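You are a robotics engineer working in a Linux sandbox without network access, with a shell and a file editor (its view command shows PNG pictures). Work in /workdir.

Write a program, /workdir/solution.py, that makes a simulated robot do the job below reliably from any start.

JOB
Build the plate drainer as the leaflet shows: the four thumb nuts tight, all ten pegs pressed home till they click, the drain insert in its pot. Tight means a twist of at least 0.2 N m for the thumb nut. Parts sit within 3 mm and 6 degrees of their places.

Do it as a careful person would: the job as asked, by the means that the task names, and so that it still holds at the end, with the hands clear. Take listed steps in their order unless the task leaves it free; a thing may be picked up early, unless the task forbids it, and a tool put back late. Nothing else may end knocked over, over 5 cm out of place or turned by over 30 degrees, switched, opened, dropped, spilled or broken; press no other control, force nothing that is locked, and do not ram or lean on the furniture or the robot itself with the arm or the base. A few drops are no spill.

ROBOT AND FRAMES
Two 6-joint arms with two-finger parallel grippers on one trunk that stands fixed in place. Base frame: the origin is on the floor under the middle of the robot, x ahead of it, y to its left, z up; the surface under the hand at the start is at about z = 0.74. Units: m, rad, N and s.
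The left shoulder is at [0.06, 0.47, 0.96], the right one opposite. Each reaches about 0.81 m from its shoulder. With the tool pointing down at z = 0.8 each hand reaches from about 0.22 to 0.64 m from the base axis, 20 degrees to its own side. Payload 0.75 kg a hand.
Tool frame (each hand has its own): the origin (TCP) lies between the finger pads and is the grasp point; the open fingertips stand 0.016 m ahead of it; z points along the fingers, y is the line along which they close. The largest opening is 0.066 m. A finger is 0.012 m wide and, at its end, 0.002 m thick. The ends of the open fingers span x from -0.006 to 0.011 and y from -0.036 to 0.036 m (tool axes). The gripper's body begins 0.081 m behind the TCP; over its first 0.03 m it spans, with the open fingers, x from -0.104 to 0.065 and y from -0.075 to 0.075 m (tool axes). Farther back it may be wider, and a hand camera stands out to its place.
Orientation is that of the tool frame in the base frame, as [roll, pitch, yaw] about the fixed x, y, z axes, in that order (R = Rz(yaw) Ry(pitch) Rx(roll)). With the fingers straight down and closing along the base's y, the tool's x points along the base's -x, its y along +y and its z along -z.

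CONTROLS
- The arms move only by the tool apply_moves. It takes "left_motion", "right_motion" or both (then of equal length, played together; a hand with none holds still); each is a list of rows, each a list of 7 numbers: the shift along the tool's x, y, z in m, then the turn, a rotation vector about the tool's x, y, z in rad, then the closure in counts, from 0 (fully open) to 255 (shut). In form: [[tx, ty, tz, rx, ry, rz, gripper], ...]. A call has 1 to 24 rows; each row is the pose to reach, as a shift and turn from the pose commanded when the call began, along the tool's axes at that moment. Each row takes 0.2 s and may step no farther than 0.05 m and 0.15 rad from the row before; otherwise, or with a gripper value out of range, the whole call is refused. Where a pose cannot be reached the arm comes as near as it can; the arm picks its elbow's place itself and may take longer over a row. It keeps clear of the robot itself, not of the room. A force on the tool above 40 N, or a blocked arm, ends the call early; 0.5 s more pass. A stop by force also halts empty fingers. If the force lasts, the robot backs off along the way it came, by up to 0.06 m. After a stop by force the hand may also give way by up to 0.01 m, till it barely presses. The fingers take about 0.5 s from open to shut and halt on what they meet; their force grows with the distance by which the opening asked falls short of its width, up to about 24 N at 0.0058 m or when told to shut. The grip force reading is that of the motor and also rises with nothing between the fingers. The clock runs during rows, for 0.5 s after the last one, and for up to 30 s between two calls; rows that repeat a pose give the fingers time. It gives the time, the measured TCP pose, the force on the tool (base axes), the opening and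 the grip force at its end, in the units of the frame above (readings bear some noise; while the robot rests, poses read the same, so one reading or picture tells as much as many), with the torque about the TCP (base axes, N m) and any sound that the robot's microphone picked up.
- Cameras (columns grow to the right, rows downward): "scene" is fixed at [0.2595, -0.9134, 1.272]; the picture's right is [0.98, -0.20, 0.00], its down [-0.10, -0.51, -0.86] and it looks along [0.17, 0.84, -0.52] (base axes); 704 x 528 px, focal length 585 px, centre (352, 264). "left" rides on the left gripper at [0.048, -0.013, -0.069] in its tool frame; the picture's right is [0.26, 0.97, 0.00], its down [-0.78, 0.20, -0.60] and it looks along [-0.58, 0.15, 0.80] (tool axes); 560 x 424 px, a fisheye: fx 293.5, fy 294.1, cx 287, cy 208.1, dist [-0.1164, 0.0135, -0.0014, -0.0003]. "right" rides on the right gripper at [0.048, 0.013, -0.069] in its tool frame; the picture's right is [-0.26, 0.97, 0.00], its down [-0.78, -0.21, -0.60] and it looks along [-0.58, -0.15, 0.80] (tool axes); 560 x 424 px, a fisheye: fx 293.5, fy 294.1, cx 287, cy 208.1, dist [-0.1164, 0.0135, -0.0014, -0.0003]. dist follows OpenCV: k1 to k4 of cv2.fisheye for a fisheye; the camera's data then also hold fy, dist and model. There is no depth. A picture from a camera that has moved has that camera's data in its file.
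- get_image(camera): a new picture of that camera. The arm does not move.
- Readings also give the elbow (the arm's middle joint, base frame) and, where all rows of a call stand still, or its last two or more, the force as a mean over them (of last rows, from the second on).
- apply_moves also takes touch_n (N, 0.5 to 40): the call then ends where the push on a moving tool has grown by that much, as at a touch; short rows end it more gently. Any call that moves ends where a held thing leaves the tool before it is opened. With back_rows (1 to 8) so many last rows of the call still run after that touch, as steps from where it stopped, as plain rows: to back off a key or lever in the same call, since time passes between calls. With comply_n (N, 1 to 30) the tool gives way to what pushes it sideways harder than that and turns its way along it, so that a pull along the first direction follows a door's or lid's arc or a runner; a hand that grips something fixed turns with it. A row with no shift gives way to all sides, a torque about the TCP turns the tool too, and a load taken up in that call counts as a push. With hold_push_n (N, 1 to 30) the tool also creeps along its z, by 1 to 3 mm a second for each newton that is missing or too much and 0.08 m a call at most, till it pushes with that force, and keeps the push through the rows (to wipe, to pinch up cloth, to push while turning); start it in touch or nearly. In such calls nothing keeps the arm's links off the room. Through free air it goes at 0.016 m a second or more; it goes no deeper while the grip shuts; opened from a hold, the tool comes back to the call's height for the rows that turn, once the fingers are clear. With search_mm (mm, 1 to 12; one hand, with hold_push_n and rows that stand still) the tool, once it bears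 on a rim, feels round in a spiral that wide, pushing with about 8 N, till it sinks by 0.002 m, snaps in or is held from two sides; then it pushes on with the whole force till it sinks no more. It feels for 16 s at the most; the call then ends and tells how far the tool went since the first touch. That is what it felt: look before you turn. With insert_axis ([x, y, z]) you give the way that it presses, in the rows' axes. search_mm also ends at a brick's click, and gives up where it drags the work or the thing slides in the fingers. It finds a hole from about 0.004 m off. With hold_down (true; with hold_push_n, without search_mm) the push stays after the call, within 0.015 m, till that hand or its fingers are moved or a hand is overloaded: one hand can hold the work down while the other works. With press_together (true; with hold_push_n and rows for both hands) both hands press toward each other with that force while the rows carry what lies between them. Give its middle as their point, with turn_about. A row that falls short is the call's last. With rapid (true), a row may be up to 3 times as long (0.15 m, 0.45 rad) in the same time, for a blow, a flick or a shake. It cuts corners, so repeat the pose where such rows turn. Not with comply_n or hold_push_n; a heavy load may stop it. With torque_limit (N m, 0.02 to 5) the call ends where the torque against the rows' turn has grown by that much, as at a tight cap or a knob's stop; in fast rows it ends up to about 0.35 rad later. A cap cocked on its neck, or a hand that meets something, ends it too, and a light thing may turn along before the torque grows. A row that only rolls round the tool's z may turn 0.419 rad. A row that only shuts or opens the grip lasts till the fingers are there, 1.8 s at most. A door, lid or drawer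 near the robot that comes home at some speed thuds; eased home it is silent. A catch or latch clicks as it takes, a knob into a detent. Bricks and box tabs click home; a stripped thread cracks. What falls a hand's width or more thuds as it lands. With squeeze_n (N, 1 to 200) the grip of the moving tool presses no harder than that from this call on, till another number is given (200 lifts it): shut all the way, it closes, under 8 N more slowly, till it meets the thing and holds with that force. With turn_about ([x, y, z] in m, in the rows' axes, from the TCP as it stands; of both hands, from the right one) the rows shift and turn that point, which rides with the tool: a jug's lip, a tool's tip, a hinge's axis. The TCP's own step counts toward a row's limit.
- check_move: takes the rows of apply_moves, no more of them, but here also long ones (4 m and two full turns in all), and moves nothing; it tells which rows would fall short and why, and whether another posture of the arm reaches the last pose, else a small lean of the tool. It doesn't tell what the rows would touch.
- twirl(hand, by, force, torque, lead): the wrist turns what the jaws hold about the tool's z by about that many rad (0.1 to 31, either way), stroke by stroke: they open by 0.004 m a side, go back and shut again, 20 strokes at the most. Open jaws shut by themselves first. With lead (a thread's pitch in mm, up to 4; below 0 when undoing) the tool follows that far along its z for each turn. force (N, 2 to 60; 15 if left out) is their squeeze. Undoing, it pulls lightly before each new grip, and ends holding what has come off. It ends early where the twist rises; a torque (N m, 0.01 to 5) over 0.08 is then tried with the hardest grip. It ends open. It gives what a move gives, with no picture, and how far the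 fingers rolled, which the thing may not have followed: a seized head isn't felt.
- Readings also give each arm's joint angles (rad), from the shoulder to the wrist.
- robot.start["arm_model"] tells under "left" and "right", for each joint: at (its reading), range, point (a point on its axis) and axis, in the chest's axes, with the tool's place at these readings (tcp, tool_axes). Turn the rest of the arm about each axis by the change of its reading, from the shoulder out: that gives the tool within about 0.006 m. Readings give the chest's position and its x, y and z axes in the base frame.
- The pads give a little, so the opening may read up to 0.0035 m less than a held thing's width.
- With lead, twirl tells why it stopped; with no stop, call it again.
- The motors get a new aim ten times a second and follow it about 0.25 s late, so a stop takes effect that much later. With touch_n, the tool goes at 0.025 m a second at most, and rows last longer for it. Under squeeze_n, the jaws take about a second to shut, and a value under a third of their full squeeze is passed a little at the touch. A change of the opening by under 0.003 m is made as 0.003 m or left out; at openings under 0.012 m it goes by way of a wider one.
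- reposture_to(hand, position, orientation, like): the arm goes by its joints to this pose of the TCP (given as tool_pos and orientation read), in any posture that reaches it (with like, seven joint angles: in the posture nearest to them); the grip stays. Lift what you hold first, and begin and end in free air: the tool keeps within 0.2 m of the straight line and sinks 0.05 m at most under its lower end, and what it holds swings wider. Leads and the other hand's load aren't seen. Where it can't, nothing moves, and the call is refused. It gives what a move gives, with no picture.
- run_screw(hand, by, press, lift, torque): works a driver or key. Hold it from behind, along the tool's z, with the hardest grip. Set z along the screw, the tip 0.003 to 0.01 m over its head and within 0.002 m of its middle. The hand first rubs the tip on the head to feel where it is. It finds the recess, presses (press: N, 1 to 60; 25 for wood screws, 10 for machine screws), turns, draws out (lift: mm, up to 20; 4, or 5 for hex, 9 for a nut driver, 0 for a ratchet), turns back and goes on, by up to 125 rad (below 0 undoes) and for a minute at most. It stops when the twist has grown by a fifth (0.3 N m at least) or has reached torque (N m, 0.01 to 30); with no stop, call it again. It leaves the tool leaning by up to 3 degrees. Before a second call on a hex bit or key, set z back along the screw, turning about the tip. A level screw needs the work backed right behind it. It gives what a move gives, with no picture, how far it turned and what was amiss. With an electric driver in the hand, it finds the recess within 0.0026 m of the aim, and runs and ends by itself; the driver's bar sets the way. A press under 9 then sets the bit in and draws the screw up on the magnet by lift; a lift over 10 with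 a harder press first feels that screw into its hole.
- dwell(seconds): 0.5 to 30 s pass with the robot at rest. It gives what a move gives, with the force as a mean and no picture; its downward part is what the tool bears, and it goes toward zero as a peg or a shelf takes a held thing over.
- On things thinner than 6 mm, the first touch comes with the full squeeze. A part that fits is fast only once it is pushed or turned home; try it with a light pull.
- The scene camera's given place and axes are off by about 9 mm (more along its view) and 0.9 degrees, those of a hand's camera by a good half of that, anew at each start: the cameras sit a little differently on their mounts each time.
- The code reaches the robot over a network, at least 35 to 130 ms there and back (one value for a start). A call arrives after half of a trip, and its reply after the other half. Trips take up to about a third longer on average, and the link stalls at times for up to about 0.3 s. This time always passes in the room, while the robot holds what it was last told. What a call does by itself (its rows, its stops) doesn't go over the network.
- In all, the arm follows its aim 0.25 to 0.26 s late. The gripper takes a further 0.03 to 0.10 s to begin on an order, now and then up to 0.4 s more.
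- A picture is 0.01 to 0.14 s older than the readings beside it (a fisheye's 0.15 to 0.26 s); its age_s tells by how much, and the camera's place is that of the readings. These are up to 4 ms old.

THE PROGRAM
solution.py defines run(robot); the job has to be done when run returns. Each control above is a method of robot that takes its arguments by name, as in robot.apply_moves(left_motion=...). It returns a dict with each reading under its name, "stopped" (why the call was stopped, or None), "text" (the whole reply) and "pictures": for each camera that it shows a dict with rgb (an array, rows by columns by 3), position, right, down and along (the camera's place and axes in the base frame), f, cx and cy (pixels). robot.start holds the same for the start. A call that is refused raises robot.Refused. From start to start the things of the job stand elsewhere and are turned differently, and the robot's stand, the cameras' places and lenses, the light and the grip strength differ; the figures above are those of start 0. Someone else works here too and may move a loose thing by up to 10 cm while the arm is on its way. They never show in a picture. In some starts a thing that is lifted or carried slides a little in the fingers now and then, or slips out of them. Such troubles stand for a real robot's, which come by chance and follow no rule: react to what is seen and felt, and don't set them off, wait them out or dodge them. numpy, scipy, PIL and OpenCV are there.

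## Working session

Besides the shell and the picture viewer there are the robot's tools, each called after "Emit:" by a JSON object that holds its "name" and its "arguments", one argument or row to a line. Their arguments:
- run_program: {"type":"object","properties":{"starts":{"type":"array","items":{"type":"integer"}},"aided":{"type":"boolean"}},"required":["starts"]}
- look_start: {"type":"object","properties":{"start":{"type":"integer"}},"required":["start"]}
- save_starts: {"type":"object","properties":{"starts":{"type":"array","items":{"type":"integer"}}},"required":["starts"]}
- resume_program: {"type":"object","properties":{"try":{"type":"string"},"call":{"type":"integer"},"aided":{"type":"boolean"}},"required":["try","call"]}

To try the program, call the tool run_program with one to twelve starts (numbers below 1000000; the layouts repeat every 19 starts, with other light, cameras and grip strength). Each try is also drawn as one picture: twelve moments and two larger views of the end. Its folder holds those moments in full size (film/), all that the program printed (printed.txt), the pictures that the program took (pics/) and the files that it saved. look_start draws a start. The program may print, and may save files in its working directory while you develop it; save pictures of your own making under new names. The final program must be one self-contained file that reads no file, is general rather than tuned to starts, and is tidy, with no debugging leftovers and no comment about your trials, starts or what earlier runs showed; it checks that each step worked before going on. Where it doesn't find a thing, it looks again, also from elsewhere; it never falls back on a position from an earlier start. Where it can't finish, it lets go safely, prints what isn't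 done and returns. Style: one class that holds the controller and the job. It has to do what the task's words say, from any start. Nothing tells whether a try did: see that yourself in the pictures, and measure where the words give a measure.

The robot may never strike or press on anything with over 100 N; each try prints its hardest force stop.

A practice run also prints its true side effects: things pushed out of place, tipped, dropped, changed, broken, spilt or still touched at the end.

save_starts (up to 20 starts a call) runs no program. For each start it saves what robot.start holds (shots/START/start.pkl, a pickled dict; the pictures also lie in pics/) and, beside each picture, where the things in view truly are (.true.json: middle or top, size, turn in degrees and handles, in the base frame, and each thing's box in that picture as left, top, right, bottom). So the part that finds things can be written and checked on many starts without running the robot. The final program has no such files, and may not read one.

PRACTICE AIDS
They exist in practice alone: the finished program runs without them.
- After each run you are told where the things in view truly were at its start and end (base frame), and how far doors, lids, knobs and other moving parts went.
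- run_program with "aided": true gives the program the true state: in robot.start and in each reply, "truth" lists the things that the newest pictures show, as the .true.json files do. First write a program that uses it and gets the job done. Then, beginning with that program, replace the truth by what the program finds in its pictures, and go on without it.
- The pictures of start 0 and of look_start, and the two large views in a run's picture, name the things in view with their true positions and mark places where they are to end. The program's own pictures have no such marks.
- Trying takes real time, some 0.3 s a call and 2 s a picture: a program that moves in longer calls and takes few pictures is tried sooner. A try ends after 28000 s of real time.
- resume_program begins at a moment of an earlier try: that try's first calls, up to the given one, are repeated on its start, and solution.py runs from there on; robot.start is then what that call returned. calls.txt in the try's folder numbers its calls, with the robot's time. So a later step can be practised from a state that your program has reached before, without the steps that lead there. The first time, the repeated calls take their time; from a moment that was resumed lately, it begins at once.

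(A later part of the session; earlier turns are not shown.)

```bash
cd /workdir && sed -n 1,380p src/f_job.py
```

```text
# ---------------------------------------------------------------- the job

# The left hand's poses for the survey: x, y, z, yaw and tilt in degrees. The right mirrors them.
SURVEY = [(0.27, 0.15, 1.03, 0, 0), (0.40, 0.15, 1.00, 0, 0), (0.50, 0.15, 0.92, -20, 15),
          (0.42, 0.15, 0.90, -75, 25), (0.42, 0.19, 0.93, -140, 10), (0.42, 0.36, 0.97, -70, 10),
          (0.56, 0.40, 1.00, 0, 10), (0.56, 0.30, 0.98, 60, 0), (0.47, 0.15, 0.93, 80, -15),
          (0.47, 0.17, 0.93, 130, -28), (0.36, 0.30, 0.93, 20, 0), (0.42, 0.42, 1.02, 0, 0),
          (0.28, 0.40, 1.03, 0, 0)]
COUNTS = {"pot": 1, "peg": 10, "nut": 4, "rail": 2, "bearer": 2, "insert": 1, "board": 2}

# How far each joint stays from its aim while its angle falls, rests or rises: of itself,
# and per metre of the lever on which the hand's weight pulls at it.
LAG = np.array([[2.4, 0.7, 6.2, 2.0, 4.0, 3.3], [0, -2.8, -0.5, 0, 0.2, 0],
                [-2.6, -6.4, -7.2, -2.0, -3.6, -3.8]]) / 1000
SAG = np.array([[0, shoulder, 0.021, 0.075, 0.06, 0] for shoulder in (0.091, 0.057, 0.022)])
STIFFNESS = np.array([100.0, 250.0, 230.0, 40.0, 130.0, 10.0])
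DEAD = np.array([1.0, 1.2, 2.0, 3.0, 3.0, 3.0]) / 1000
ROLL_LIMIT = 2.85

# Where a part is tried on its seat, each time after a fresh look: outward from the shoulder, and across.
# A bar is tried along its length, away from the camera, since that is where a picture leaves most doubt.
PECKS = np.array([(0, 0), (0, 0), (-0.7, 0), (0.7, 0), (0, 0.7), (0, -0.7), (0, 0), (-1.4, 0), (1.4, 0),
                  (0, 1.4), (0, -1.4), (-2.2, 0), (2.2, 0), (0, 0)]) / 1000
BAR_PECKS = np.outer([-0.4, -0.4, -1.5, 0.7, -0.4, -2.7, -1.5, -3.9, 1.8, -0.4, -2.7, -5.1, -3.9, 0.7, 3], (0.001, 0))


def seats():
    """Where each part goes on the base, in the leaflet's order, and how deep it sinks to get there."""
    def seat(name, kind, u, v, z, depth, yaw=0.0):
        return Record(name=name, kind=kind, pose=shift(u, v, z) @ spin(z=yaw), depth=depth)

    (left, far), (right, near) = STUDS[0], STUDS[3]
    middle, rows = (left + right) / 2, (("far", far), ("near", near))
    sides = (("right", right), ("left", left))
    return ([seat(f"{side} bearer", "bearer", u, 0, 0.014, 0.042, np.pi / 2) for side, u in sides]
            + [seat(f"{row} rail", "rail", middle, v, 0.031, 0.026) for row, v in rows]
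            + [seat(f"{row} {side} nut", "nut", u, v, 0.047, 0.008) for side, u in sides for row, v in rows]
            + [seat(f"peg {number} of the {row} row", "peg", middle + u, v, 0.069, 0.0135)
               for row, v in rows for number, u in enumerate(PEG_HOLES, 1)]
            + [seat("pot", "pot", RING, 0, 0.046, 0.011), seat("insert", "insert", RING, 0, 0.059, 0.077)])


def raised(pose, height):
    return shift(z=height) @ pose


def between(start, goals, step, turn):
    """Evenly spaced poses along straight lines through the goals."""
    path = []
    for goal in goals:
        whole = gap(start, goal)
        count = int(max(size(whole[:3]) / step, size(whole[3:]) / turn)) + 1
        path += [nudged(start, whole * (index + 1) / count) for index in range(count)]
        start = goal
    return path


def eased(start, path):
    """A path with a gentle start and a gentle end."""
    path = [nudged(start, gap(start, path[0]) * 0.35)] + path
    return path[:-1] + [nudged(path[-2], gap(*path[-2:]) * share) for share in (0.6, 0.88, 1)]


def hand_tilt(in_hand):
    """How far the hand is tilted against the axis of a part that lies so in it."""
    return np.arctan2(in_hand[0, 2], -in_hand[2, 2])


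def outside_base(pose, points):
    """How far points lie outside the footprint of a base that stands at a pose."""
    return (np.abs(carry(inverse(pose), points)[..., :2]) - (0.1675, 0.085)).max(-1)


class DrainerJob:
    """Controls both arms and builds the drainer."""

    def __init__(self, robot):
        self.robot = robot
        self.arms = [Record(name=name, side=side, shoulder=shift(0.06, side * 0.47, 0.96),
                            root=shift(0.06, side * 0.47, 0.96), offsets=np.zeros(6), mount=None,
                            learned=np.zeros((3, 6)), opening=0.066, held=None, in_step=False, setbacks=[])
                     for name, side in (("left", 1), ("right", -1))]
        self.things, self.open_seats = [], seats()
        self.base = self.place = self.edge = self.allowed = None
        self.ground = np.full(GRID_X.shape, TABLE + 0.13)
        self.heard = ""
        self.read(robot.start)
        for arm in self.arms:
            arm.command = arm.reading

    # ------------------------------------------------------------ moving

    def read(self, reply):
        self.heard += str(reply.get("heard", ""))
        for arm in self.arms:
            axes = Rotation.from_euler("xyz", reply[arm.name + "_orientation"]).as_matrix()
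            arm.reading = frame(reply[arm.name + "_tool_pos"], axes)
            arm.joints = backward(inverse(arm.shoulder) @ arm.reading)[0][0]
            arm.pose = arm.root @ forward(arm.joints + arm.offsets)[0]
            arm.width = reply[arm.name + "_grip_width"]
            arm.twist = -np.dot(reply[arm.name + "_ft_torque"], arm.pose[:3, 2])
            if arm.held:
                arm.held.pose = arm.pose @ arm.in_hand
        return reply

    def reposture(self, arm, pose):
        """Goes to a pose by the joints, after which the commanded pose is known exactly."""
        joints = backward(inverse(arm.root) @ pose)[0][0] - arm.offsets
        command = arm.shoulder @ forward(joints - self.lag(arm, joints, np.ones(6, int)))[0]
        with suppress(self.robot.Refused):
            self.read(self.robot.reposture_to(
                hand=arm.name, position=command[:3, 3].tolist(),
                orientation=Rotation.from_matrix(command[:3, :3]).as_euler("xyz").tolist()))
            arm.command, arm.in_step = command, True

    def play(self, rows, **options):
        """Plays rows of six numbers per arm. Tells whether they all ran.

        Here and below, an InterruptedError names a part that is no longer where it was thought to be.
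        """
        motions = {}
        for arm, steps in rows:
            counts = round(255 * (1 - arm.opening / 0.066))
            motions[arm.name + "_motion"] = [[*map(float, step), counts] for step in steps]
        reply = self.read(self.robot.apply_moves(**motions, **options))
        done = not reply["stopped"] and "short by" not in reply["text"]
        for arm, steps in rows:
            arm.command = arm.command @ twist(steps[-1]) if done else arm.reading
        for arm in self.arms:
            arm.in_step &= done
        for arm in self.arms:
            if arm.held and arm.width < arm.hold.width - 0.0055:
                thing, arm.held = arm.held, None
                raise InterruptedError(thing)
        return done

    def send(self, plans):
        """Takes each arm through its commanded poses, in as many calls as that needs."""
        paths = [(arm, between(arm.command, commands, 0.049, 0.148)) for arm, commands in plans]
        count = max(len(path) for _, path in paths)
        paths = [(arm, path + path[-1:] * (count - len(path))) for arm, path in paths]
        return all(self.play([(arm, [gap(np.eye(4), inverse(arm.command) @ pose)
                                     for pose in path[first:first + 20]]) for arm, path in paths])
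                   for first in range(0, count, 20))

    @staticmethod
    def lag(arm, joints, way):
        """How far the joints will stay from their aims, each falling (0), resting (1) or rising (2)."""
        levers = -leverage(joints, shift(z=-0.1))[2]
        return (LAG + arm.learned + SAG * levers)[way, np.arange(6)]

    def learn(self, arm, gain):
        """Takes over a share of the lag that was not foreseen in a move through free air."""
        aim = backward(inverse(arm.shoulder) @ arm.command)[0][0]
        error = np.clip(arm.joints - aim - self.lag(arm, arm.joints, arm.way), -0.006, 0.006)
        arm.learned[arm.way, np.arange(6)] += gain * error * (arm.way != 1)
        arm.learned[1] = (arm.learned[0] + arm.learned[2]) / 2

    def steer(self, arm, poses, push=0.0):
        """The commands that make a soft arm pass through true poses and end with a downward push."""
        passed, arm.way, aims = arm.joints, np.ones(6, int), []
        for joints in backward(inverse(arm.root) @ np.array(poses))[0] - arm.offsets:
            moved = np.abs(joints - passed) > DEAD
            arm.way = np.where(moved, np.where(joints > passed, 2, 0), arm.way)
            passed = np.where(moved, joints, passed)
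            aims.append(joints - self.lag(arm, joints, arm.way))
        if push:
            aims[-1] = aims[-1] - push * leverage(joints, np.eye(4))[2] / STIFFNESS
        return list(arm.shoulder @ forward(aims))

    def move(self, arm, goals, step=0.01, push=0.0, wait=1):
        """Moves the tool along straight lines. Tells whether nothing stopped it or held it up."""
        path = between(arm.pose, goals, step, 0.135)
        commands = self.steer(arm, eased(arm.pose, path) if step > 0.02 else path, push)
        return self.send([(arm, commands + commands[-1:] * wait)]) and abs(arm.pose[2, 3] - path[-1][2, 3]) < 0.008

    def jog(self, arm, turn, rows=1, brace=0.0):
        """Turns some joints by so much. Friction holds the others, which may be braced for a push."""
        arm.way = 1 + np.sign(turn).astype(int)
        steps = arm.joints + np.outer(np.r_[1:rows + 1, rows] / rows, turn)
        steps[-2:] -= brace * (turn == 0) * leverage(arm.joints, arm.in_hand)[2] / STIFFNESS
        return self.send([(arm, list(arm.shoulder @ forward(steps - self.lag(arm, steps[-1], arm.way))))])

    def bow(self, arm, depth, brace=0.0):
        """Lowers or raises the held part by the shoulder alone, which keeps closest to its line."""
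        shoulder = -depth / leverage(arm.joints, arm.in_hand)[2, 1]
        return self.jog(arm, np.eye(6)[1] * shoulder, int(abs(depth) / 0.005) + 1, brace)

    def move_both(self, paths):
        plans = [(arm, self.steer(arm, path)) for arm, path in zip(self.arms, paths)]
        return self.send([(arm, commands + commands[-1:]) for arm, commands in plans])

    def settle(self, arm, goal, within):
        """Moves to a pose in free air, and corrects what is left over along each axis."""
        for _ in range(3):
            if not self.move(arm, [goal]):
                return False
            self.learn(arm, 0.2)
            if size(gap(arm.pose, goal)[:3] / within) < 1:
                break
        return True

    def fall_in_step(self, arm):
        """After a stop, the commanded pose is in doubt till the arm has been sent somewhere by its joints."""
        if not arm.in_step:
            self.reposture(arm, arm.pose)

    def grip(self, arm, opening):
        """Sets the fingers, with the arm at ease where it is."""
        arm.opening = min(opening, 0.066)
        return self.send([(arm, self.steer(arm, [arm.pose]))]) and self.fingers_there(arm)

    def fingers_there(self, arm):
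        if arm.opening and abs(arm.width - arm.opening) > 0.004:
            return self.play([(arm, [np.zeros(6)])])
        return True

    def land(self, without=None):
        return relief(self.ground, [thing for thing in self.things if thing is not without])

    def travel(self, arm, goal):
        """Goes to a tool pose over everything on the way, once the other arm has made room."""
        other = self.arms[arm is self.arms[0]]
        if size(other.pose[:2, 3] - other.root[:2, 3]) > 0.3:
            self.park(other)
        return self.cross(arm, goal)

    def cross(self, arm, goal):
        self.fall_in_step(arm)
        points = [BODY, fingers(max(arm.width, arm.opening))[::3]]
        if arm.held:
            points.append(carry(arm.in_hand, SKINS[arm.held.kind][::5]))
        return self.move(arm, route(arm, goal, self.land(arm.held), np.vstack(points)), step=0.044)

    def park(self, arm):
        self.cross(arm, frame((0.29, arm.side * 0.42, 1.02), pointing(0)))

    # ------------------------------------------------------------ seeing

    def picture(self, arm):
        picture = self.robot.get_image(camera=arm.name)["pictures"][arm.name]
        rgb = cv2.GaussianBlur(picture["rgb"].astype(np.float32), (0, 0), 0.7)
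        lens = {key: picture[key] for key in ("f", "fy", "cx", "cy", "dist")}
        rows, columns = np.indices(rgb.shape[:2])
        inside = np.hypot(columns - lens["cx"], rows - lens["cy"]) < 0.945 * lens["f"]
        blank = np.where(np.pad(inside[2:-2, 2:-2], 2), -9, 9).astype(np.float32)
        given = frame(picture["position"], squared([picture[key] for key in ("right", "down", "along")]))
        return Record(arm=arm, lens=lens, rgb=rgb, blank=blank, given=given, reading=arm.reading, width=arm.width)

    @staticmethod
    def register(view):
        """Works out where a view's camera truly was, and what the fingers hide in it."""
        arm = view.arm
        view.joints = backward(inverse(arm.shoulder) @ view.given @ inverse(arm.given_mount))[0][0]
        view.camera = arm.root @ forward(view.joints + arm.offsets)[0] @ arm.mount
        view.hand = view.blank.copy()
        for part in finger_shape(view.width):
            paint(view.hand, view.lens, inverse(arm.mount), part, 9, 3)
        view.cover = view.hand
        return view

    def look(self, arm):
        return self.register(self.picture(arm))

    def survey(self, swerve):
        """Pictures of the whole table from both hands."""
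        def pose(arm, x, y, z, yaw, tilt):
            return frame((x, arm.side * y, z), pointing(arm.side * np.radians(yaw + swerve), np.radians(tilt)))

        for arm in self.arms[::-1]:
            self.reposture(arm, pose(arm, *SURVEY[0]))
        views = []
        for stop in SURVEY:
            self.move_both([between(arm.pose, [pose(arm, *stop)], 0.04, 0.135) for arm in self.arms])
            views += [self.picture(arm) for arm in self.arms]
        return views

    def calibrate(self, views):
        """Finds the base, and the errors of both arms and their cameras from how they see it."""
        for arm in self.arms:
            own = [view for view in views if view.arm is arm]
            given = np.mean([inverse(view.reading) @ view.given for view in own], 0)
            arm.given_mount = frame(given[:3, 3], squared(given[:3, :3].T))
            arm.fingers = find_fingers(own, arm.given_mount)
            arm.mount = inverse(arm.fingers) @ arm.given_mount
        base, near = None, [view for view in views if abs(view.reading[1, 3]) < 0.38]
        wide, narrow = ([0.015] * 3 + [0.05] * 3, (20, 12, 6, 4)), ([0.004] * 3 + [0.015] * 3, (10, 6, 4))
        for manner, enough in ((wide, 0.68), (wide, 0.64), (narrow, 0.6)):
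            sightings = []
            for view in map(self.register, near):
                if base is None:
                    guesses = spot_base(view, frame((0.52, 0, TABLE), rot(-UP * np.pi / 2)), 0.14, 0.4)
                else:
                    guesses = [shift(x, y) @ base for x, y in AROUND * 0.018 * (manner is wide)]
                result = best_fit(SHAPES["base"], guesses, [view], *manner, enough=enough + 0.05 * (manner is wide))
                if result.score > enough and result.count > 120:
                    sightings.append((view, result))
            if not sightings:
                return
            base = self.adjust(sightings)
        for view in views:
            self.register(view)
        if all(sum(view.arm is arm for view, _ in sightings) > 2 for arm in self.arms):
            self.base = Record(kind="base", pose=base, seat=None)

    def adjust(self, sightings):
        """Fits joint offsets, camera mounts and shoulder places so that all sightings of the base agree."""
        middle = np.median([result.pose for _, result in sightings], 0)
        start = frame((*middle[:2, 3], TABLE), rot(UP * heading(middle[:, 0])))
        doubt = np.r_[0.02, 0.012, 0.015, 0.05, 0.04, 0.05, [0.006] * 3, [0.008] * 3, [0.003] * 6]
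        weights = []
        for view, result in sightings:
            swing = lever(result.pose[:3, 3] - view.camera[:3, 3]) * ([0.0004] * 3 + [0.0015] * 3)
            weights.append(np.linalg.cholesky(np.linalg.inv(np.linalg.inv(result.info) + swing @ swing.T)).T)

        def misfit(values):
            base, misses = nudged(start, np.r_[values[36:38], 0, 0, 0, values[38]]), []
            for arm, own in zip(self.arms, values[:36].reshape(2, 18)):
                arm.offsets, arm.root = own[:6], arm.shoulder @ twist(own[12:])
                arm.mount = inverse(twist(own[6:12])) @ arm.given_mount
                misses += [own / doubt, gap(twist(own[6:12]), arm.fingers) / [7e-4, 7e-4, 1e-3, 3e-3, 4e-3, 3e-3]]
            tools = forward([view.joints + view.arm.offsets for view, _ in sightings])
            for (view, result), tool, weight in zip(sightings, tools, weights):
                camera = view.arm.root @ tool @ view.arm.mount
                misses.append(weight @ gap(result.pose, view.camera @ inverse(camera) @ base))
            return np.concatenate(misses)

        values = np.concatenate([np.r_[arm.offsets, gap(np.eye(4), arm.fingers), np.zeros(6)]
                                 for arm in self.arms] + [np.zeros(3)])
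        for loss in ("soft_l1", "cauchy"):
            values = least_squares(misfit, values, x_scale=0.01, loss=loss, f_scale=1.5, ftol=1e-4).x
        misfit(values)
        return nudged(start, np.r_[values[36:38], 0, 0, 0, values[38]])

    def take_stock(self, views):
        """Finds the parts, and chooses the place to work at."""
        self.things = [self.base]
        self.map_table(views)
        for kind, count in COUNTS.items():
            self.things += discover(kind, count, views, self.things, self.ground, 0.4)
        self.map_table(views)
        self.place = self.work_place()

    def map_table(self, views):
        """Maps the table with what stands fixed on and about it."""
        pegs = [thing.pose[:3, 3] for thing in self.of_kind("peg")]
        middle = np.median(pegs, 0)[1] + 0.305 if pegs else self.base.pose[1, 3]
        self.edge, slope, foot = table_bounds(views, middle)
        ahead, aside = GRID_X - self.edge, GRID_Y - middle
        leaflet = np.clip(1.9 * (GRID_X - foot - slope * GRID_Y + 0.003), 0, 0.26) * (np.abs(aside) < 0.225)
        basket = 0.09 * ((ahead > 0.28) & (aside < -0.437) | (ahead > 0.355) & (aside < -0.412))
        stand = 0.1 * (GRID_X < 0.195)
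        holders = np.zeros(GRID_X.shape)
        for x, y, _ in pegs:
            holders[(np.abs(GRID_X - x) < 0.013) & (np.abs(GRID_Y - y) < 0.024)] = 0.034
        self.ground = TABLE + np.maximum.reduce([leaflet, basket, stand, holders])
        self.allowed = (ahead > 0.015) & (ahead < 0.45) & (np.abs(aside) < 0.58) & (self.ground == TABLE)

    def of_kind(self, kind):
        return [thing for thing in self.things if thing.kind == kind]

    def loose(self):
        """The parts that are not yet fitted and can be put anywhere."""
        return [thing for thing in self.things if thing.kind in HOLDS and thing.kind != "peg" and not thing.seat]

    def cover_others(self, view, thing):
        cover_up(view, [other for other in self.things if other is not thing and other.kind != "board"])

    def fit_base(self, guesses, views):
        """The best fit of the base from rough guesses, each with the fitted parts moved along."""
        best = Record(score=0.0, pose=self.base.pose)
        for pose in guesses:
            for _ in range(3):
                moved = pose @ inverse(self.base.pose)
                things = [Record(kind=thing.kind, pose=moved @ thing.pose if thing.seat else thing.pose)
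                          for thing in self.things if thing.kind in HOLDS]
                for view in views:
                    cover_up(view, things)
```

```bash
cd /workdir && sed -n 381,710p src/f_job.py
```

```text
                result = fit(SHAPES["base"], pose, views, [0.01, 0.01, 0.002, 0.01, 0.01, 0.05], (24, 12, 6, 4))
                pose = result.pose
            if result.score > best.score and result.count > 30 + 17 * len(views):
                best = result
        return best

    def sight_base(self, view):
        """The base's pose as this view has it. What lies on the base is moved along with it."""
        self.cover_others(view, self.base)
        result = fit(SHAPES["base"], self.base.pose, [view], [0.003, 0.003, 0.0018, 0.005, 0.005, 0.02], (14, 8, 4))
        if result.score < 0.6:
            result = max(result, self.fit_base([self.base.pose], [view]), key=lambda some: some.score)
            if result.score < 0.5:
                return None
        self.shift_base(result.pose)
        return result.pose

    def shift_base(self, pose):
        old, pose = self.base.pose, frame((*pose[:2, 3], TABLE), rot(UP * heading(pose[:, 0])))
        for thing in self.things:
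            if outside_base(old, thing.pose[:3, 3]) < 0 and all(thing is not arm.held for arm in self.arms):
                thing.pose = pose @ inverse(old) @ thing.pose
        self.base.pose = pose

    def sight_loose(self, thing, view):
        """Checks that a loose part lies about where it was, and refines its pose.

        A nut looks much the same from both sides, so it is also tried the other way round.
        """
        tilt = 0.015 if lean(thing.pose) < 0.03 else 0.06
        parts, doubt = SHAPES[thing.kind], [0.003, 0.003, 0.0015, tilt, tilt, 0.04]
        self.cover_others(view, thing)
        result = best_fit(parts, [shift(x, y) @ thing.pose for x, y in AROUND * 0.005], [view], doubt, (14, 8, 4),
                          enough=0.5)
        if thing.kind == "nut":
            flipped = result.pose @ shift(z=0.002) @ spin(x=np.pi) @ shift(z=-0.002)
            other = fit(parts, flipped, [view], [0.003] * 3 + [0.06] * 3)
            result = other if other.scores.sum() > result.scores.sum() + 0.2 else result
        if result.score < 0.38 or result.count < 20:
            raise InterruptedError(thing)
        thing.pose = result.pose

    def sight_held(self, arm, view, foot=False):
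        """Refines where the held part lies in the hand. Tells whether it was seen there.

        A peg swivels easily between the pads, so its foot is looked for along the whole swing.
        """
        own = [Record(lens=view.lens, rgb=view.rgb, cover=view.hand, camera=arm.mount)]
        parts, doubt = SHAPES[arm.held.kind], [0.002, 0.0007, 0.002, 0.02, 0.05, 0.02]
        pads = np.array([0.003, 0, 0.008])
        best = None
        for x, z, pitch in [(0, 0, 0)] + list(product((-0.004, 0.004), (0, 0.006), (-0.12, 0.12))):
            result = fit(parts, shift(x, 0, z) @ spin(y=pitch) @ arm.in_hand, own, doubt, (16, 8, 4), pads)
            if best is None or result.score > best.score + 0.03:
                best = result
            if best.score > 0.6:
                break
        seen = best.score > 0.3
        if foot and seen:
            swings = [frame(pads) @ spin(y=pitch) @ frame(-pads) for pitch in np.arange(-0.5, 0.51, 0.05)]
            best = best_fit(parts + [FOOT], [swing @ best.pose for swing in swings], own, doubt, about=pads)
            if best.score < 0.55:
                guesses = [shift(x, 0, z) @ swing @ arm.in_hand for x, z in AROUND * 0.004 for swing in swings]
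                best = best_fit(parts + [FOOT], [best.pose] + guesses, own, doubt, about=pads)
            seen = best.scores[-1] > 0.33
        if seen:
            arm.in_hand = best.pose
            arm.held.pose = arm.pose @ arm.in_hand
        return seen

    def look_round(self, place):
        """Pictures of a place from three sides."""
        arm = min(self.arms, key=lambda arm: size(place[:2] - arm.root[:2, 3]))
        outward = place[:2] - arm.root[:2, 3]
        over = arm.root[:2, 3] + unit(outward) * np.clip(size(outward), 0.25, 0.57)
        land, views = self.land(), []
        arm.opening = 0.066
        for turn in (-1.5, 0, 1.5):
            poses = np.array([frame((*over, z), pointing(heading(outward) + turn, 0.2, heading(outward)))
                              for z in (0.9, 0.94, 0.98, 1.02)])
            clear = clearance(land.wide, poses, np.r_[BODY, fingers(0.066)]) > 0.03
            self.travel(arm, poses[np.argmax(clear) if clear.any() else -1])
            views.append(self.look(arm))
        return views

    def search(self, kind, last_seen):
        """Looks for a part of a kind that is not accounted for: where it last was, then everywhere."""
        places = [np.array([self.edge + ahead, y]) for ahead in (0.1, 0.27) for y in (-0.45, -0.15, 0.15, 0.45)]
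        views = []
        for place in [last_seen[:2]] + sorted(places, key=lambda place: size(place - last_seen[:2])):
            views += self.look_round(place)
            found = discover(kind, 1, views[-9:], self.things, self.ground, 0.56)
            if found:
                break
        else:
            found = discover(kind, 1, views, self.things, self.ground, 0.4)
        if not found:
            raise LookupError(f"the next {kind} was not found")
        self.things += found

    def persist(self, step, *arguments):
        """Tries a step. If a part goes astray in it, that part is looked for and the step gives None."""
        try:
            return step(*arguments)
        except InterruptedError as astray:
            thing, = astray.args
        self.things = [other for other in self.things if other is not thing]
        if outside_base(self.base.pose, thing.pose[:3, 3]) < 0.03:
            self.find_base()
        return self.search(thing.kind, thing.pose[:3, 3])

    # ------------------------------------------------------------ handling

    def pick(self, thing, way):
        """Takes a part up, after a look from close by. Leaves it if it lies the other way round."""
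        arm, tool = way.arm, thing.pose @ way.tool
        arm.opening = 0.066 if thing.kind != "peg" else 0.05
        if self.travel(arm, raised(tool, 0.042)):
            self.sight_loose(thing, self.look(arm))
            if size(gap(tool, thing.pose @ way.tool)[3:]) > 1:
                return False
            tool, arm.opening = thing.pose @ way.tool, way.grip.opening
            if (self.settle(arm, raised(tool, 0.03), (0.0015, 0.0015, 0.02)) and self.move(arm, [tool], step=0.012)
                    and self.grip(arm, 0) and abs(arm.width - way.grip.width + 0.0015) < 0.0045):
                slip, taken = carry(inverse(arm.pose), tool[:3, 3]) * [1, 0, 1], arm.pose
                arm.held, arm.hold, arm.in_hand, arm.source = thing, way.grip, shift(*slip) @ way.held, thing.pose
                if self.move(arm, [raised(taken, 0.04 if thing.kind == "peg" else 0.025)], step=0.008):
                    return True
                self.move(arm, [taken], step=0.008)
        arm.setbacks.append(tool)
        self.let_go(arm, way.grip.opening)
        raise InterruptedError(thing)

    def let_go(self, arm, opening):
        """Opens the fingers and draws them back."""
        arm.held = None
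        self.grip(arm, opening)
        self.fall_in_step(arm)
        back = arm.pose @ shift(z=-0.015)
        self.move(arm, [back, raised(back, 0.03)], step=0.015)

    def put_down(self, arm, released, rested):
        """Sets the held part down at a pose, and sees how it has come to rest."""
        thing = arm.held
        tool = released @ inverse(arm.in_hand)
        self.travel(arm, raised(tool, 0.025))
        self.sight_held(arm, self.look(arm))
        pose = resting(thing.kind, released[:3, 3], tool[:3, :3] @ arm.in_hand[:3, :3],
                       underside(thing.kind, released))
        self.move(arm, [pose @ inverse(arm.in_hand)], step=0.008)
        thing.pose = frame((*thing.pose[:2, 3], rested[2, 3]), rested[:3, :3])
        self.let_go(arm, arm.hold.width + 0.016)
        self.sight_loose(thing, self.look(arm))

    def best_staging(self, thing, takes, ends, keep_out=False):
        """The best of the promising ways to put a part down that pass a full check."""
        land, passed = self.land(thing), []
        for plan in staging(self.arms, thing, takes, ends, land, self.allowed & ~np.bool_(keep_out))[:1500]:
            take = plan.take
            if any(size(plan.rested[:3, 3] - other.rested[:3, 3]) < 0.01 and other.total < np.inf for other in passed):
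                continue
            tool = raised(plan.released @ inverse(take.held), 0.004 * bool(take.arm.held))
            plan.total = plan.cost + cheapest(take.arm, tool[None], take.grip.width + 0.016, land)[0]
            if plan.total < np.inf:
                then = ways(self.arms, thing.kind, plan.rested, land, lambda arm: ends[arm.name])
                plan.total += then[0].cost if then else 30 if plan.direct else 0
                passed.append(plan)
                if len(passed) == 8:
                    break
        return min(passed, key=lambda plan: plan.total, default=None)

    def takes(self, thing, without=None):
        """The ways to take a part up with any grip; if there are none, those that leave less room."""
        def any_grip(_):
            return GRIPS[thing.kind]

        others = [other for other in self.things if other is not thing and other is not without]
        return (ways(self.arms, thing.kind, thing.pose, self.land(without), any_grip)
                or ways(self.arms, thing.kind, thing.pose,
                        lenient(relief(self.ground, others), 0.006 if thing.kind == "nut" else 0.002), any_grip, True))

    def restage(self, thing, ends=None, keep_out=False):
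        """Moves a part to a better place and rights it as far as one grip allows. Tells whether it could."""
        if ends is None:
            seat = next(seat for seat in self.open_seats + seats() if seat.kind == thing.kind)
            ends = endings(self.arms, seat.kind, self.place @ seat.pose, relief(self.ground, []))
        takes = self.takes(thing)
        plan = takes and self.best_staging(thing, takes, ends, keep_out)
        if plan and self.pick(thing, plan.take):
            self.put_down(plan.take.arm, plan.released, plan.rested)
        return bool(plan)

    def make_room(self, thing, keep_out=False):
        """Moves away a loose neighbour of a part that the hand cannot get at, or else looks at it again."""
        def hindrance(other):
            return not self.takes(thing, other), size(other.pose[:2, 3] - thing.pose[:2, 3]) - other.pose[2, 3]

        near = [other for other in self.loose() if other is not thing
                and size(other.pose[:2, 3] - thing.pose[:2, 3]) < 0.2]
        keep_out = keep_out | (np.hypot(GRID_X - thing.pose[0, 3], GRID_Y - thing.pose[1, 3]) < 0.2)
        if not any(self.restage(other, keep_out=keep_out) for other in sorted(near, key=hindrance)):
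            raise InterruptedError(thing)

    def shove_off(self, thing, keep_out):
        if not self.restage(thing, keep_out=keep_out):
            self.make_room(thing, keep_out)

    def set_aside(self, arm, ends):
        """Puts the held part down where it can be taken afresh."""
        take = Record(arm=arm, grip=arm.hold, held=arm.in_hand, cost=0.0)
        plan = self.best_staging(arm.held, [take], ends) or Record(released=arm.source, rested=arm.source)
        self.put_down(arm, plan.released, plan.rested)

    def swivel(self, arm, tilt):
        """Stands the held peg on its foot and swings the hand round its cap, to another tilt."""
        def swung(pose, cap, angle):
            return pose @ frame(cap) @ spin(y=angle) @ frame(-cap)

        land, cap = self.land(arm.held), carry(arm.in_hand, [0, 0, 0.031])
        angle = hand_tilt(arm.in_hand) - tilt
        spots = level_spots(land, self.allowed, 0.03, 0.03, 0)
        stands = np.array([shift(x, y, z + 0.0425) @ turn for x, y, z, _ in spots for turn in TURNINGS["peg"][::2]])
        tools = stands @ inverse(arm.in_hand)
        extra = (strain(arm, swung(tools, cap, -angle)) + np.repeat(spots[:, 3], 12)
                 + 3 * size(stands[:, :2, 3] - arm.pose[:2, 3]))
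        cost, index = cheapest(arm, tools, arm.hold.width, land, extra)
        if cost == np.inf:
            return
        self.travel(arm, raised(tools[index], 0.02))
        self.move(arm, [raised(tools[index], -0.007)], step=0.008)
        start = raised(arm.pose, -0.0045)
        self.move(arm, [swung(start, cap, -angle * share) for share in np.arange(1, 9) / 8])
        arm.in_hand = swung(np.eye(4), cap, angle) @ arm.in_hand
        self.move(arm, [raised(arm.pose, 0.02)])

    # ------------------------------------------------------------ drawing the base near

    def work_place(self):
        """Where the base is in reach of both upright hands: at the table's edge, between the boards."""
        def merit(pose):
            room = [outside_base(pose, carry(board.pose, SKINS["board"][::7])).min() for board in self.of_kind("board")]
            return min(room + [0.008]) - 0.2 * abs(pose[1, 3] + 0.015)

        return max((frame((max(self.edge + 0.08, 0.38), y, TABLE), rot(-UP * np.pi / 2))
                    for y in np.arange(-0.06, 0.06, 0.002)), key=merit)

    def bring_base(self):
        """Clears the way, and slides the base to the work place. With parts on it, it may be farther off."""
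        goal, laden = self.place, any(thing.seat for thing in self.things)
        for _ in range(16):
            miss = gap(self.base.pose, goal) / (4 if laden else 1)
            if size(miss[:2]) < 0.008 and abs(miss[5]) < 0.05:
                return
            path = [self.base.pose] + between(self.base.pose, [goal], 0.02, 0.04)
            margins = [(min(outside_base(pose, carry(thing.pose, SKINS[thing.kind][::5])).min() for pose in path), thing)
                       for thing in self.loose()]
            margin, nearest = min(margins, key=lambda pair: pair[0], default=(1.0, None))
            holds = margin > 0.006 and self.rim_holds(path)
            if holds:
                self.drag(goal, holds)
                continue
            if margin > 0.006 and laden:
                return
            if margin > 0.006:
                nearest = min(margins, key=lambda pair: pair[0] - 0.08 * (pair[1].kind in ("pot", "insert")))[1]
            grid = np.dstack([GRID_X, GRID_Y, GRID_X])
            sweep = np.min([outside_base(pose, grid) for pose in path], 0)
            self.persist(self.shove_off, nearest, sweep < (0.12 if nearest.kind in ("pot", "insert") else 0.025))
        raise LookupError("the base could not be drawn near")

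    def rim_holds(self, path):
        """For each arm, a tool pose on its own half of the base's near rim that is free all along a path."""
        holds, land = [], self.land(self.base)
        for arm in self.arms:
            tools = np.array([shift(-arm.side * u, -0.083, 0.0105) @ spin(z=end) @ spin(y=tilt) @ frame(axes=DOWN)
                              @ shift(-0.004, 0, -0.0145)
                              for u in np.arange(0.09, 0.145, 0.01) for end in (0, np.pi)
                              for tilt in (0, 0.15, -0.15, 0.3, -0.3, -0.45)])
            cost = np.array([0 if (arm.side * carry(tool, BODY)[:, 0]).max() < -0.018 else np.inf for tool in tools])
            for pose in path[::2] + path[-1:]:
                free = ((clearance(land.wide, pose @ tools, BODY) > 0.008)
                        & (clearance(land.tight, pose @ tools, fingers(0.02)[::2]) > 0))
                cost = np.maximum(cost, np.where(free, strain(arm, pose @ tools), np.inf))
            if cost.min() == np.inf:
                return None
            holds.append(tools[cost.argmin()])
        return holds

    def drag(self, goal, holds):
        """Slides the base by its near rim, with one hand toward each end."""
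        for arm, hold in zip(self.arms, holds):
            arm.opening = 0.05
            self.cross(arm, raised(self.base.pose @ hold, 0.05))
        for arm, hold in zip(self.arms, holds):
            expected = self.base.pose
            seen = self.sight_base(self.look(arm))
            if seen is None or size(gap(expected, seen)[:2]) > 0.012:
                self.let_go_both()
                self.find_base()
                return
            arm.opening = 0.02
            self.settle(arm, raised(seen @ hold, 0.02), (0.002, 0.002, 0.02))
            self.move(arm, [seen @ hold], step=0.008)
        for arm in self.arms:
            self.grip(arm, 0)
        path = between(self.base.pose, [goal], 0.012, 0.03)
        self.move_both([[pose @ inverse(self.base.pose) @ arm.pose for pose in path] for arm in self.arms])
        self.shift_base(goal)
        self.let_go_both()
        if all(self.sight_base(self.look(arm)) is None for arm in self.arms):
            self.find_base()

    def let_go_both(self):
        for arm in self.arms:
            self.grip(arm, max(arm.opening, 0.02))
        self.move_both([between(arm.pose, [raised(arm.pose, 0.07)], 0.02, 0.1) for arm in self.arms])

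    def find_base(self):
        """Looks for the base from three sides, anywhere near where it last was."""
        views = self.look_round(self.base.pose[:3, 3])
        spotted = [pose for view in views for pose in spot_base(view, self.base.pose, 0.13, 0.8)]
        rough = self.fit_base([self.base.pose] + spotted, views).pose
        result = self.fit_base([rough @ shift(x, y) for x in np.arange(-3, 4) * 0.025 for y in (0, -0.025, 0.025)], views)
        if result.score < 0.45:
            raise LookupError("the base was lost from sight")
        self.shift_base(result.pose)
```

```bash
cd /workdir && cat src/g_fit.py
```

```text
    # ------------------------------------------------------------ starting parts on their seats

    def aim(self, seat, view):
        """A seat's pose as a view has it, from the thing that receives the new part."""
        base = self.sight_base(view)
        goal = (self.base.pose if base is None else base) @ seat.pose
        hosts = self.of_kind({"peg": "rail", "insert": "pot", "nut": base is None and "rail"}.get(seat.kind))
        host = min((thing for thing in hosts if thing.seat), default=None,
                   key=lambda thing: size(thing.seat.pose[:3, 3] - seat.pose[:3, 3]))
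        cover_up(view, [thing for thing in self.things if thing is not host and thing.kind in HOLDS])
        if host:
            guess = goal @ inverse(seat.pose) @ host.seat.pose
            best = max((fit(SHAPES[host.kind], raised(guess, height), [view], [0.002] * 3 + [0.008] * 3, (8, 4, 4),
                            carry(goal, [0, 0, -0.03])) for height in (0, 0.002, -0.002)), key=lambda some: some.score)
            if best.score > 0.45 and best.count > 40:
                base = best.pose @ inverse(host.seat.pose)
                goal = base @ seat.pose
                if host.kind == "rail":
                    self.shift_base(base)
        return None if base is None else goal

    def tool_for(self, arm, goal, near):
        """The tool pose, nearest to a given one, that puts the held part at a goal."""
        kind, part = arm.held.kind, near @ arm.in_hand
        if kind == "nut":
            axes = rot(np.cross(near[:3, 2], -UP)) @ near[:3, :3]
            return frame(goal[:3, 3] - axes @ arm.in_hand[:3, 3], axes)
        if kind in ROUND:
            axes = Rotation.align_vectors([goal[:3, 2]], [part[:3, 2]])[0].as_matrix() @ part[:3, :3]
            return frame(goal[:3, 3], axes) @ inverse(arm.in_hand)
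        return goal @ spin(z=np.pi * (goal[:3, 0] @ part[:3, 0] < 0)) @ inverse(arm.in_hand)

    def aside(self, seat):
        """The shift toward the base's middle from which a bar does not hide its studs."""
        across = seat.pose[:3, 1] * np.sign(seat.pose[:3, 1] @ seat.pose[:3, 3])
        return frame(-0.035 * (seat.kind not in ROUND) * self.base.pose[:3, :3] @ across)

    def line_up(self, arm, seat, tool, touched):
        """Brings the held part over its seat. Gives the tool pose that would seat it, as seen from there.

        A picture leaves some doubt along the line of sight; where the part has touched, that is settled.
        """
        height, blind = seat.depth + (0.007 if seat.kind == "peg" else 0.011), 0
        for _ in range(5):
            hover = self.aside(seat) @ raised(tool, height + 0.012 * blind)
            miss = gap(arm.pose, hover)
            if size(miss[:2]) > 0.005 or abs(miss[2]) > 0.004 or size(miss[3:]) > 0.035:
                self.move(arm, [raised(arm.pose, max(miss[2], 0)), hover], step=0.008)
            view = self.look(arm)
            seen = self.sight_held(arm, view, seat.kind == "peg") or (blind > 1 and seat.kind != "peg")
            goal = self.aim(seat, view) if seen else None
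            if goal is None:
                blind += 1
                if blind > 2:
                    break
                continue
            if touched is not None:
                line = carry(goal @ sole(seat.kind), UP * seat.depth) - view.camera[:3, 3]
                error = (touched @ arm.in_hand)[2, 3] - goal[2, 3] - seat.depth
                goal = frame(line / line[2] * np.clip(error, -0.003, 0.003)) @ goal
            tool, earlier = self.tool_for(arm, goal, tool), tool
            miss = gap(earlier, tool)
            if backward(inverse(arm.root) @ tool)[1][0] > 0.597:
                break
            if size(miss[:2]) < 0.005 and size(miss[3:]) < 0.05:
                if blind or seat.kind not in ROUND:
                    self.move(arm, [raised(tool, seat.depth + 0.008)])
                return tool
        return None

    def trim(self, arm, tool, point, with_roll):
        """Sets waist and wrist so that a bow takes a point of the hand to where a tool pose has it."""
        joints, axes = [0, 1, 4] + [5] * with_roll, [0, 1, 2] + [5] * with_roll
        for _ in range(5):
            slopes = (leverage(arm.joints, point) * np.c_[[1, 1, 1, 0, 0, 0.1]])[np.ix_(axes, joints)]
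            miss = (gap(arm.pose @ point, tool @ point) * [1, 1, 1, 0, 0, 0.1])[axes]
            turn = np.zeros(6)
            turn[joints] = np.linalg.solve(slopes.T @ slopes + 1e-4 * np.eye(len(joints)), slopes.T @ miss)
            turn[joints] *= np.abs(turn[joints]) * size(slopes.T) > 0.0006
            turn[1] = 0
            if not turn.any() or not self.jog(arm, turn):
                break
            self.learn(arm, 0.25)

    def enter(self, arm, seat, tool, out, across):
        """Tries the held part on its seat, a little off its aim. Tells whether it found its way in."""
        line = tool[:3, 3] - arm.root[:3, 3] if seat.kind in ROUND else -tool[:3, 0]
        outward = unit(line * [1, 1, 0])
        mouth = frame(out * outward + across * np.cross(UP, outward)) @ raised(tool, seat.depth)
        self.trim(arm, mouth, arm.in_hand @ sole(seat.kind), seat.kind not in ROUND)
        self.bow(arm, 0.005 - self.inside(arm, seat, tool), 2)
        for count in range(5 * (seat.kind == "peg")):
            before = self.inside(arm, seat, tool)
            self.bow(arm, 0.008 + 0.0012 * count, 4 + count)
            if not min(before + 0.0005, 0.003) < self.inside(arm, seat, tool) < 0.0072:
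                break
        return self.inside(arm, seat, tool) > {"nut": 0.0006, "peg": 0.0055}.get(seat.kind, 0.0025)

    @staticmethod
    def inside(arm, seat, tool):
        """How far the held part is below the mouth of its seat."""
        return (tool @ arm.in_hand)[2, 3] + seat.depth - arm.held.pose[2, 3]

    def wiggle(self, arm):
        """Circles the held part in a small spiral, by the wrist alone."""
        angles = np.arange(1, 13) * 2 * np.pi / 5.6
        radii = np.linspace(0.001, 0.003, 12) / size(arm.in_hand[:3, 3] + UP * HAND)
        centre = arm.command
        self.send([(arm, [centre @ shift(z=-HAND) @ spin(r * np.cos(a), r * np.sin(a)) @ shift(z=HAND)
                          for r, a in zip(radii, angles)] + [centre])])

    def sink(self, arm, tool):
        """Slides a part that has found its way in down to a tool pose. Tells whether it got there."""
        for _ in range(3 + int((arm.pose[2, 3] - tool[2, 3]) / 0.012)):
            height = max(tool[2, 3] - 0.002, arm.pose[2, 3] - 0.014)
            self.move(arm, [frame((*arm.pose[:2, 3], height), tool[:3, :3])], step=0.005)
            if arm.pose[2, 3] > height + 0.0045:
                self.wiggle(arm)
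            if arm.pose[2, 3] < tool[2, 3] + 0.0025:
                return True
        return False

    def lodge(self, arm, seat, tool):
        """Gets a part that has found its way in so far that it can be let go. Tells whether it was."""
        thing, goal = arm.held, self.base.pose @ seat.pose
        if seat.kind == "nut":
            start = arm.joints[5]
            self.roll(arm, ROLL_LIMIT - start, lead=THREAD, torque_limit=0.14)
            if self.inside(arm, seat, tool) > 0.0048:
                self.roll(arm, start - arm.joints[5], lead=THREAD)
                return False
            arm.held, thing.pose = None, raised(goal, 0.005)
            return True
        if seat.kind == "peg":
            depth = (tool @ arm.in_hand)[2, 3] + seat.depth
            sunk = self.clicked() or (self.sight_held(arm, self.look(arm)) and thing.pose[2, 3] < depth - 0.0045)
        else:
            sunk = self.sink(arm, tool)
        if sunk:
            thing.pose = raised(goal, thing.pose[2, 3] - goal[2, 3])
            self.let_go(arm, arm.hold.width + 0.012)
        return sunk

    def start(self, arm, seat):
        """Brings the held part to its seat and starts it there. Tells whether it did."""
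        goal = self.base.pose @ seat.pose
        tools = goal @ TURNINGS[seat.kind] @ inverse(arm.in_hand)
        cost, index = cheapest(arm, shift(z=0.003) @ tools, arm.hold.width + 0.002, self.land(arm.held))
        if cost == np.inf or (seat.kind == "peg" and hand_tilt(arm.in_hand) < -0.75):
            return False
        tool, touched, self.heard = self.tool_for(arm, goal, tools[index]), None, ""
        self.travel(arm, self.aside(seat) @ raised(tool, seat.depth + 0.024))
        for offset in PECKS if seat.kind in ROUND else BAR_PECKS:
            tool = self.line_up(arm, seat, tool, touched)
            if tool is None:
                break
            if self.enter(arm, seat, tool, *offset) and self.lodge(arm, seat, tool):
                return True
            depth = self.inside(arm, seat, tool)
            touched = arm.pose if depth < 0.0025 and seat.kind in ROUND else None
            if depth > 0.004:
                self.move(arm, [raised(arm.pose, depth + 0.008)], step=0.006)
            else:
                self.bow(arm, -depth - 0.008)
        arm.setbacks.append(tools[index])
        return False

    def fit_in(self, arm, seat, ends):
        """Starts the held part on its seat, or else puts it down and makes sure of the base."""
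        tilts = [grip.tilt for grip in ends[arm.name] if grip.seats and seat.kind == "peg"]
        for tilt in tilts[:1] * 3:
            if self.start(arm, seat):
                return
            self.swivel(arm, tilt)
        if not self.start(arm, seat):
            self.set_aside(arm, ends)
            self.find_base()
            self.bring_base()

    def fetch(self, seat, stuck):
        """Takes the handiest loose part of its kind to a seat, or else to a place where it is handier.

        Parts that have fallen over or onto the base come first, if the hand can get at them.
        """
        kind, land = seat.kind, self.land()
        loose = [thing for thing in self.of_kind(kind) if not thing.seat]
        if not loose:
            return self.search(kind, self.base.pose[:3, 3])
        fallen = [thing for thing in loose if (outside_base(self.base.pose, thing.pose[:3, 3]) < 0
                                               or (kind == "peg" and lean(thing.pose) > 0.5)) and self.takes(thing)]
        loose = sorted(stuck or fallen or loose, key=lambda thing: size(thing.pose[:2, 3] - self.base.pose[:2, 3]))
        ends = endings(self.arms, kind, self.base.pose @ seat.pose, land)
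        options = [(way, thing) for thing in loose
                   for way in ways(self.arms, kind, thing.pose, land, lambda arm: ends[arm.name])[:1]]
        if not options:
            loose.sort(key=lambda thing: lean(thing.pose))
            return any(self.restage(thing, ends) for thing in loose) or self.make_room(loose[0])
        way, thing = min(options, key=lambda option: option[0].cost)
        return self.pick(thing, way) and self.fit_in(way.arm, seat, ends)

    # ------------------------------------------------------------ making parts fast

    def standing(self, arm, thing, seat):
        """Looks how high over its seat a part stands, from farther off too if need be."""
        tilt = {"nut": 0.005, "peg": 0.05}.get(seat.kind, 0.02)
        for _ in range(2):
            view = self.look(arm)
            goal = self.aim(seat, view)
            if goal is not None:
                cover_up(view, [other for other in self.things if other is not thing and other.kind in HOLDS])
                best = max((fit(SHAPES[seat.kind], raised(goal, height), [view], [0.001, 0.001, 0.002, tilt, tilt, 0.01],
                                (14, 8, 4), (goal @ sole(seat.kind))[:3, 3] + UP * seat.depth)
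                            for height in np.arange(0, seat.depth, 0.004)), key=lambda result: result.score)
                if best.score > 0.38 and size(best.pose[:2, 3] - goal[:2, 3]) < 0.0045:
                    thing.pose = best.pose
                    return best.pose[2, 3] - goal[2, 3]
            self.move(arm, [raised(arm.pose, 0.03)])
        raise InterruptedError(thing)

    def hand_over(self, thing, opening):
        """The arm that is over a part, or is brought there."""
        place = thing.pose[:3, 3]
        arm = min(self.arms, key=lambda arm: size(arm.pose[:2, 3] - place[:2]))
        if size(arm.pose[:2, 3] - place[:2]) > 0.04:
            arm = min(self.arms, key=lambda arm: size(arm.root[:2, 3] - place[:2]))
            arm.opening = opening
            top = carry(thing.pose, SKINS[thing.kind])[:, 2].max()
            self.travel(arm, frame((*place[:2], top + 0.04), pointing(heading(place - arm.root[:3, 3]))))
        return arm

    def roll(self, arm, angle, step=0.41, lead=0.0, **options):
        """Turns the hand about its axis, along a thread of the given lead, and lets it come to rest."""
        count = int(abs(angle) / step) + 1
        shares = np.r_[1:count + 1, count, count] / count
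        return self.play([(arm, np.outer(shares * angle, [0, 0, lead / (2 * np.pi), 0, 0, 1]))], **options)

    def stroke(self, arm, step):
        """Turns the nut in the fingers as far as the wrist goes. Tells whether it became tight."""
        for _ in range(10):
            room = ROLL_LIMIT - arm.joints[5]
            if room < 0.1 or arm.width < 0.021:
                break
            free = self.roll(arm, min(room, 20 * step), step, THREAD, torque_limit=0.14)
            if (not free or arm.twist > 0.16) and self.tighten(arm):
                return True
        if arm.width < 0.021:
            self.move(arm, [raised(arm.pose, 0.025)])
        return False

    def tighten(self, arm):
        """Turns on in small steps while the nut resists, bearing down so that the base stays put."""
        twists = []
        while len(twists) < 14 and arm.joints[5] < ROLL_LIMIT + 0.05 and arm.width > 0.021:
            self.move(arm, [arm.pose @ spin(z=0.085)], push=5)
            twists.append(arm.twist)
            if len(twists) > 1 and max(twists[-2:]) < 0.12:
                break
            if sum(twist > 0.3 for twist in twists) > 1 or sum(twist > 0.26 for twist in twists) > 5:
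                return True
        return False

    def screw(self, nut, seat):
        """Runs a nut down its stud, with a fresh look and grip for each stroke, till it is tight.

        The strokes make the base creep, so it is drawn back by the nut in between.
        """
        arm = self.hand_over(nut, 0.046)
        for _ in range(18):
            self.grip(arm, 0.046)
            self.fall_in_step(arm)
            self.move(arm, [raised(arm.pose, 0.005)])
            self.roll(arm, -ROLL_LIMIT - arm.joints[5])
            left = self.standing(arm, nut, seat)
            axes = rot(np.cross(arm.pose[:3, 2], -UP)) @ arm.pose[:3, :3]
            tool = frame(nut.pose[:3, 3] + UP * max(0.0085, 0.012 - left), axes) @ shift(-0.002, -0.0012)
            if not (self.settle(arm, tool, 0.0018) and self.grip(arm, 0) and arm.width < 0.0275):
                continue
            if self.stroke(arm, 0.41 if left > 0.002 else 0.15):
                self.let_go(arm, 0.04)
                return self.standing(arm, nut, seat) < 0.003
            creep = (self.place @ seat.pose)[:2, 3] - nut.pose[:2, 3]
            if left < 0.004 and size(creep) > 0.007 and arm.width > 0.021:
                before = arm.pose[:2, 3]
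                self.move(arm, [shift(*unit(creep) * 0.008) @ arm.pose], step=0.004)
                self.shift_base(shift(*arm.pose[:2, 3] - before) @ self.base.pose)
        self.let_go(arm, 0.04)
        return False

    def pressing(self, peg):
        """The arm and the tool pose with which shut fingertips touch the top of a peg's cap."""
        dome, land, options = carry(peg.pose, [0, 0, 0.0365]), self.land(peg), []
        for arm in self.arms:
            outward = heading(dome - arm.root[:3, 3])
            turns_and_tilts = np.array(list(product((0, 0.5, -0.5, 1.5, -1.5), (0, 0.1, 0.2, 0.3))))
            tools = np.array([frame(dome, pointing(outward + turn, tilt, outward)) @ shift(-0.004, 0, -0.0218)
                              for turn, tilt in turns_and_tilts])
            cost, index = cheapest(arm, tools, 0.004, land, np.abs(turns_and_tilts) @ (0.2, 4))
            options.append((cost + 2 * (size(arm.pose[:2, 3] - dome[:2]) > 0.06), arm, tools[index]))
        return min(options, key=lambda option: option[0])[1:]

    def press(self, peg, seat):
        """Pushes a peg down by its cap, ever harder, till it clicks or bears the whole force at its full depth.

        A peg that leans may jam, so the harder pushes also draw its cap over the hole.
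        """
        for _ in range(3):
            arm, tool = self.pressing(peg)
            arm.opening = 0.036
            self.travel(arm, raised(tool, 0.022))
            left = self.standing(arm, peg, seat)
            if self.clicked():
                break
            tool, straight = (frame(carry(pose, [0, 0, 0.0365]), tool[:3, :3]) @ shift(-0.004, 0, -0.0218)
                              for pose in (peg.pose, self.base.pose @ seat.pose))
            home = tool[2, 3] - left
            self.grip(arm, 0)
            self.settle(arm, raised(tool, 0.005), (0.0012, 0.0012, 0.02))
            depths = []
            for push in (3, 9, 14, 19, 24, 28, 32):
                height = min(arm.pose[2, 3] - 0.002, home + 0.003)
                place = (tool if push < 12 else straight)[:2, 3]
                self.move(arm, [frame((*place, height), tool[:3, :3])], step=0.004, push=push, wait=2)
                depths.append(home - arm.pose[2, 3])
                if self.clicked() or depths[-1] > 0.006:
                    break
            self.move(arm, [raised(arm.pose, 0.02)])
            peg.pose = self.base.pose @ seat.pose
            if not self.clicked() and -0.001 < min(depths) and max(depths) < 0.004:
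                return True
        return self.clicked()

    def clicked(self):
        return "snap" in self.heard or "click" in self.heard

    def check(self, thing, seat):
        """Sees that a part which only has to lie in its place does so."""
        leeway = {"pot": 0.005, "insert": 0.012}.get(seat.kind, 0.003)
        return self.standing(self.hand_over(thing, 0.05), thing, seat) < leeway

    def install(self, seat):
        """Fills one seat."""
        make_fast = {"nut": self.screw, "peg": self.press}.get(seat.kind, self.check)
        failures = 0
        for _ in range(14):
            goal = self.base.pose @ seat.pose
            started = [thing for thing in self.of_kind(seat.kind)
                       if size(thing.pose[:2, 3] - goal[:2, 3]) < 0.006 and lean(thing.pose) < 0.15]
            if not started or (failures == 2 and seat.kind != "nut"):
                self.persist(self.fetch, seat, started)
                failures = 0
                continue
            fast = self.persist(make_fast, started[0], seat)
            if fast:
                started[0].pose, started[0].seat = self.base.pose @ seat.pose, seat
                return
            failures += fast is not None
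        raise LookupError(f"the {seat.name} could not be fitted")

    def prepare(self):
        """Surveys the table, from other angles too if need be, and takes stock of it."""
        views = []
        for swerve in (0, -20):
            views += self.survey(swerve)
            self.calibrate(views)
            if self.base:
                self.read(self.robot.dwell(seconds=0.5))
                return self.take_stock(views)
        raise LookupError("the drainer's base was not found")

    def retire(self, arm):
        """Puts down what a hand still holds, and takes it clear of the work."""
        troubles = (InterruptedError, self.robot.Refused)
        with suppress(*troubles):
            if arm.held:
                self.set_aside(arm, {other.name: [] for other in self.arms})
        with suppress(*troubles):
            self.park(arm)

    def run(self):
        try:
            self.prepare()
            while self.open_seats:
                self.bring_base()
                self.install(self.open_seats[0])
                self.open_seats.pop(0)
        except (LookupError, self.robot.Refused) as trouble:
            print(f"Stopped: {trouble}. Not done:", ", ".join(seat.name for seat in self.open_seats))
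        for arm in sorted(self.arms, key=lambda arm: not arm.held):
            self.retire(arm)


def run(robot):
    DrainerJob(robot).run()
```

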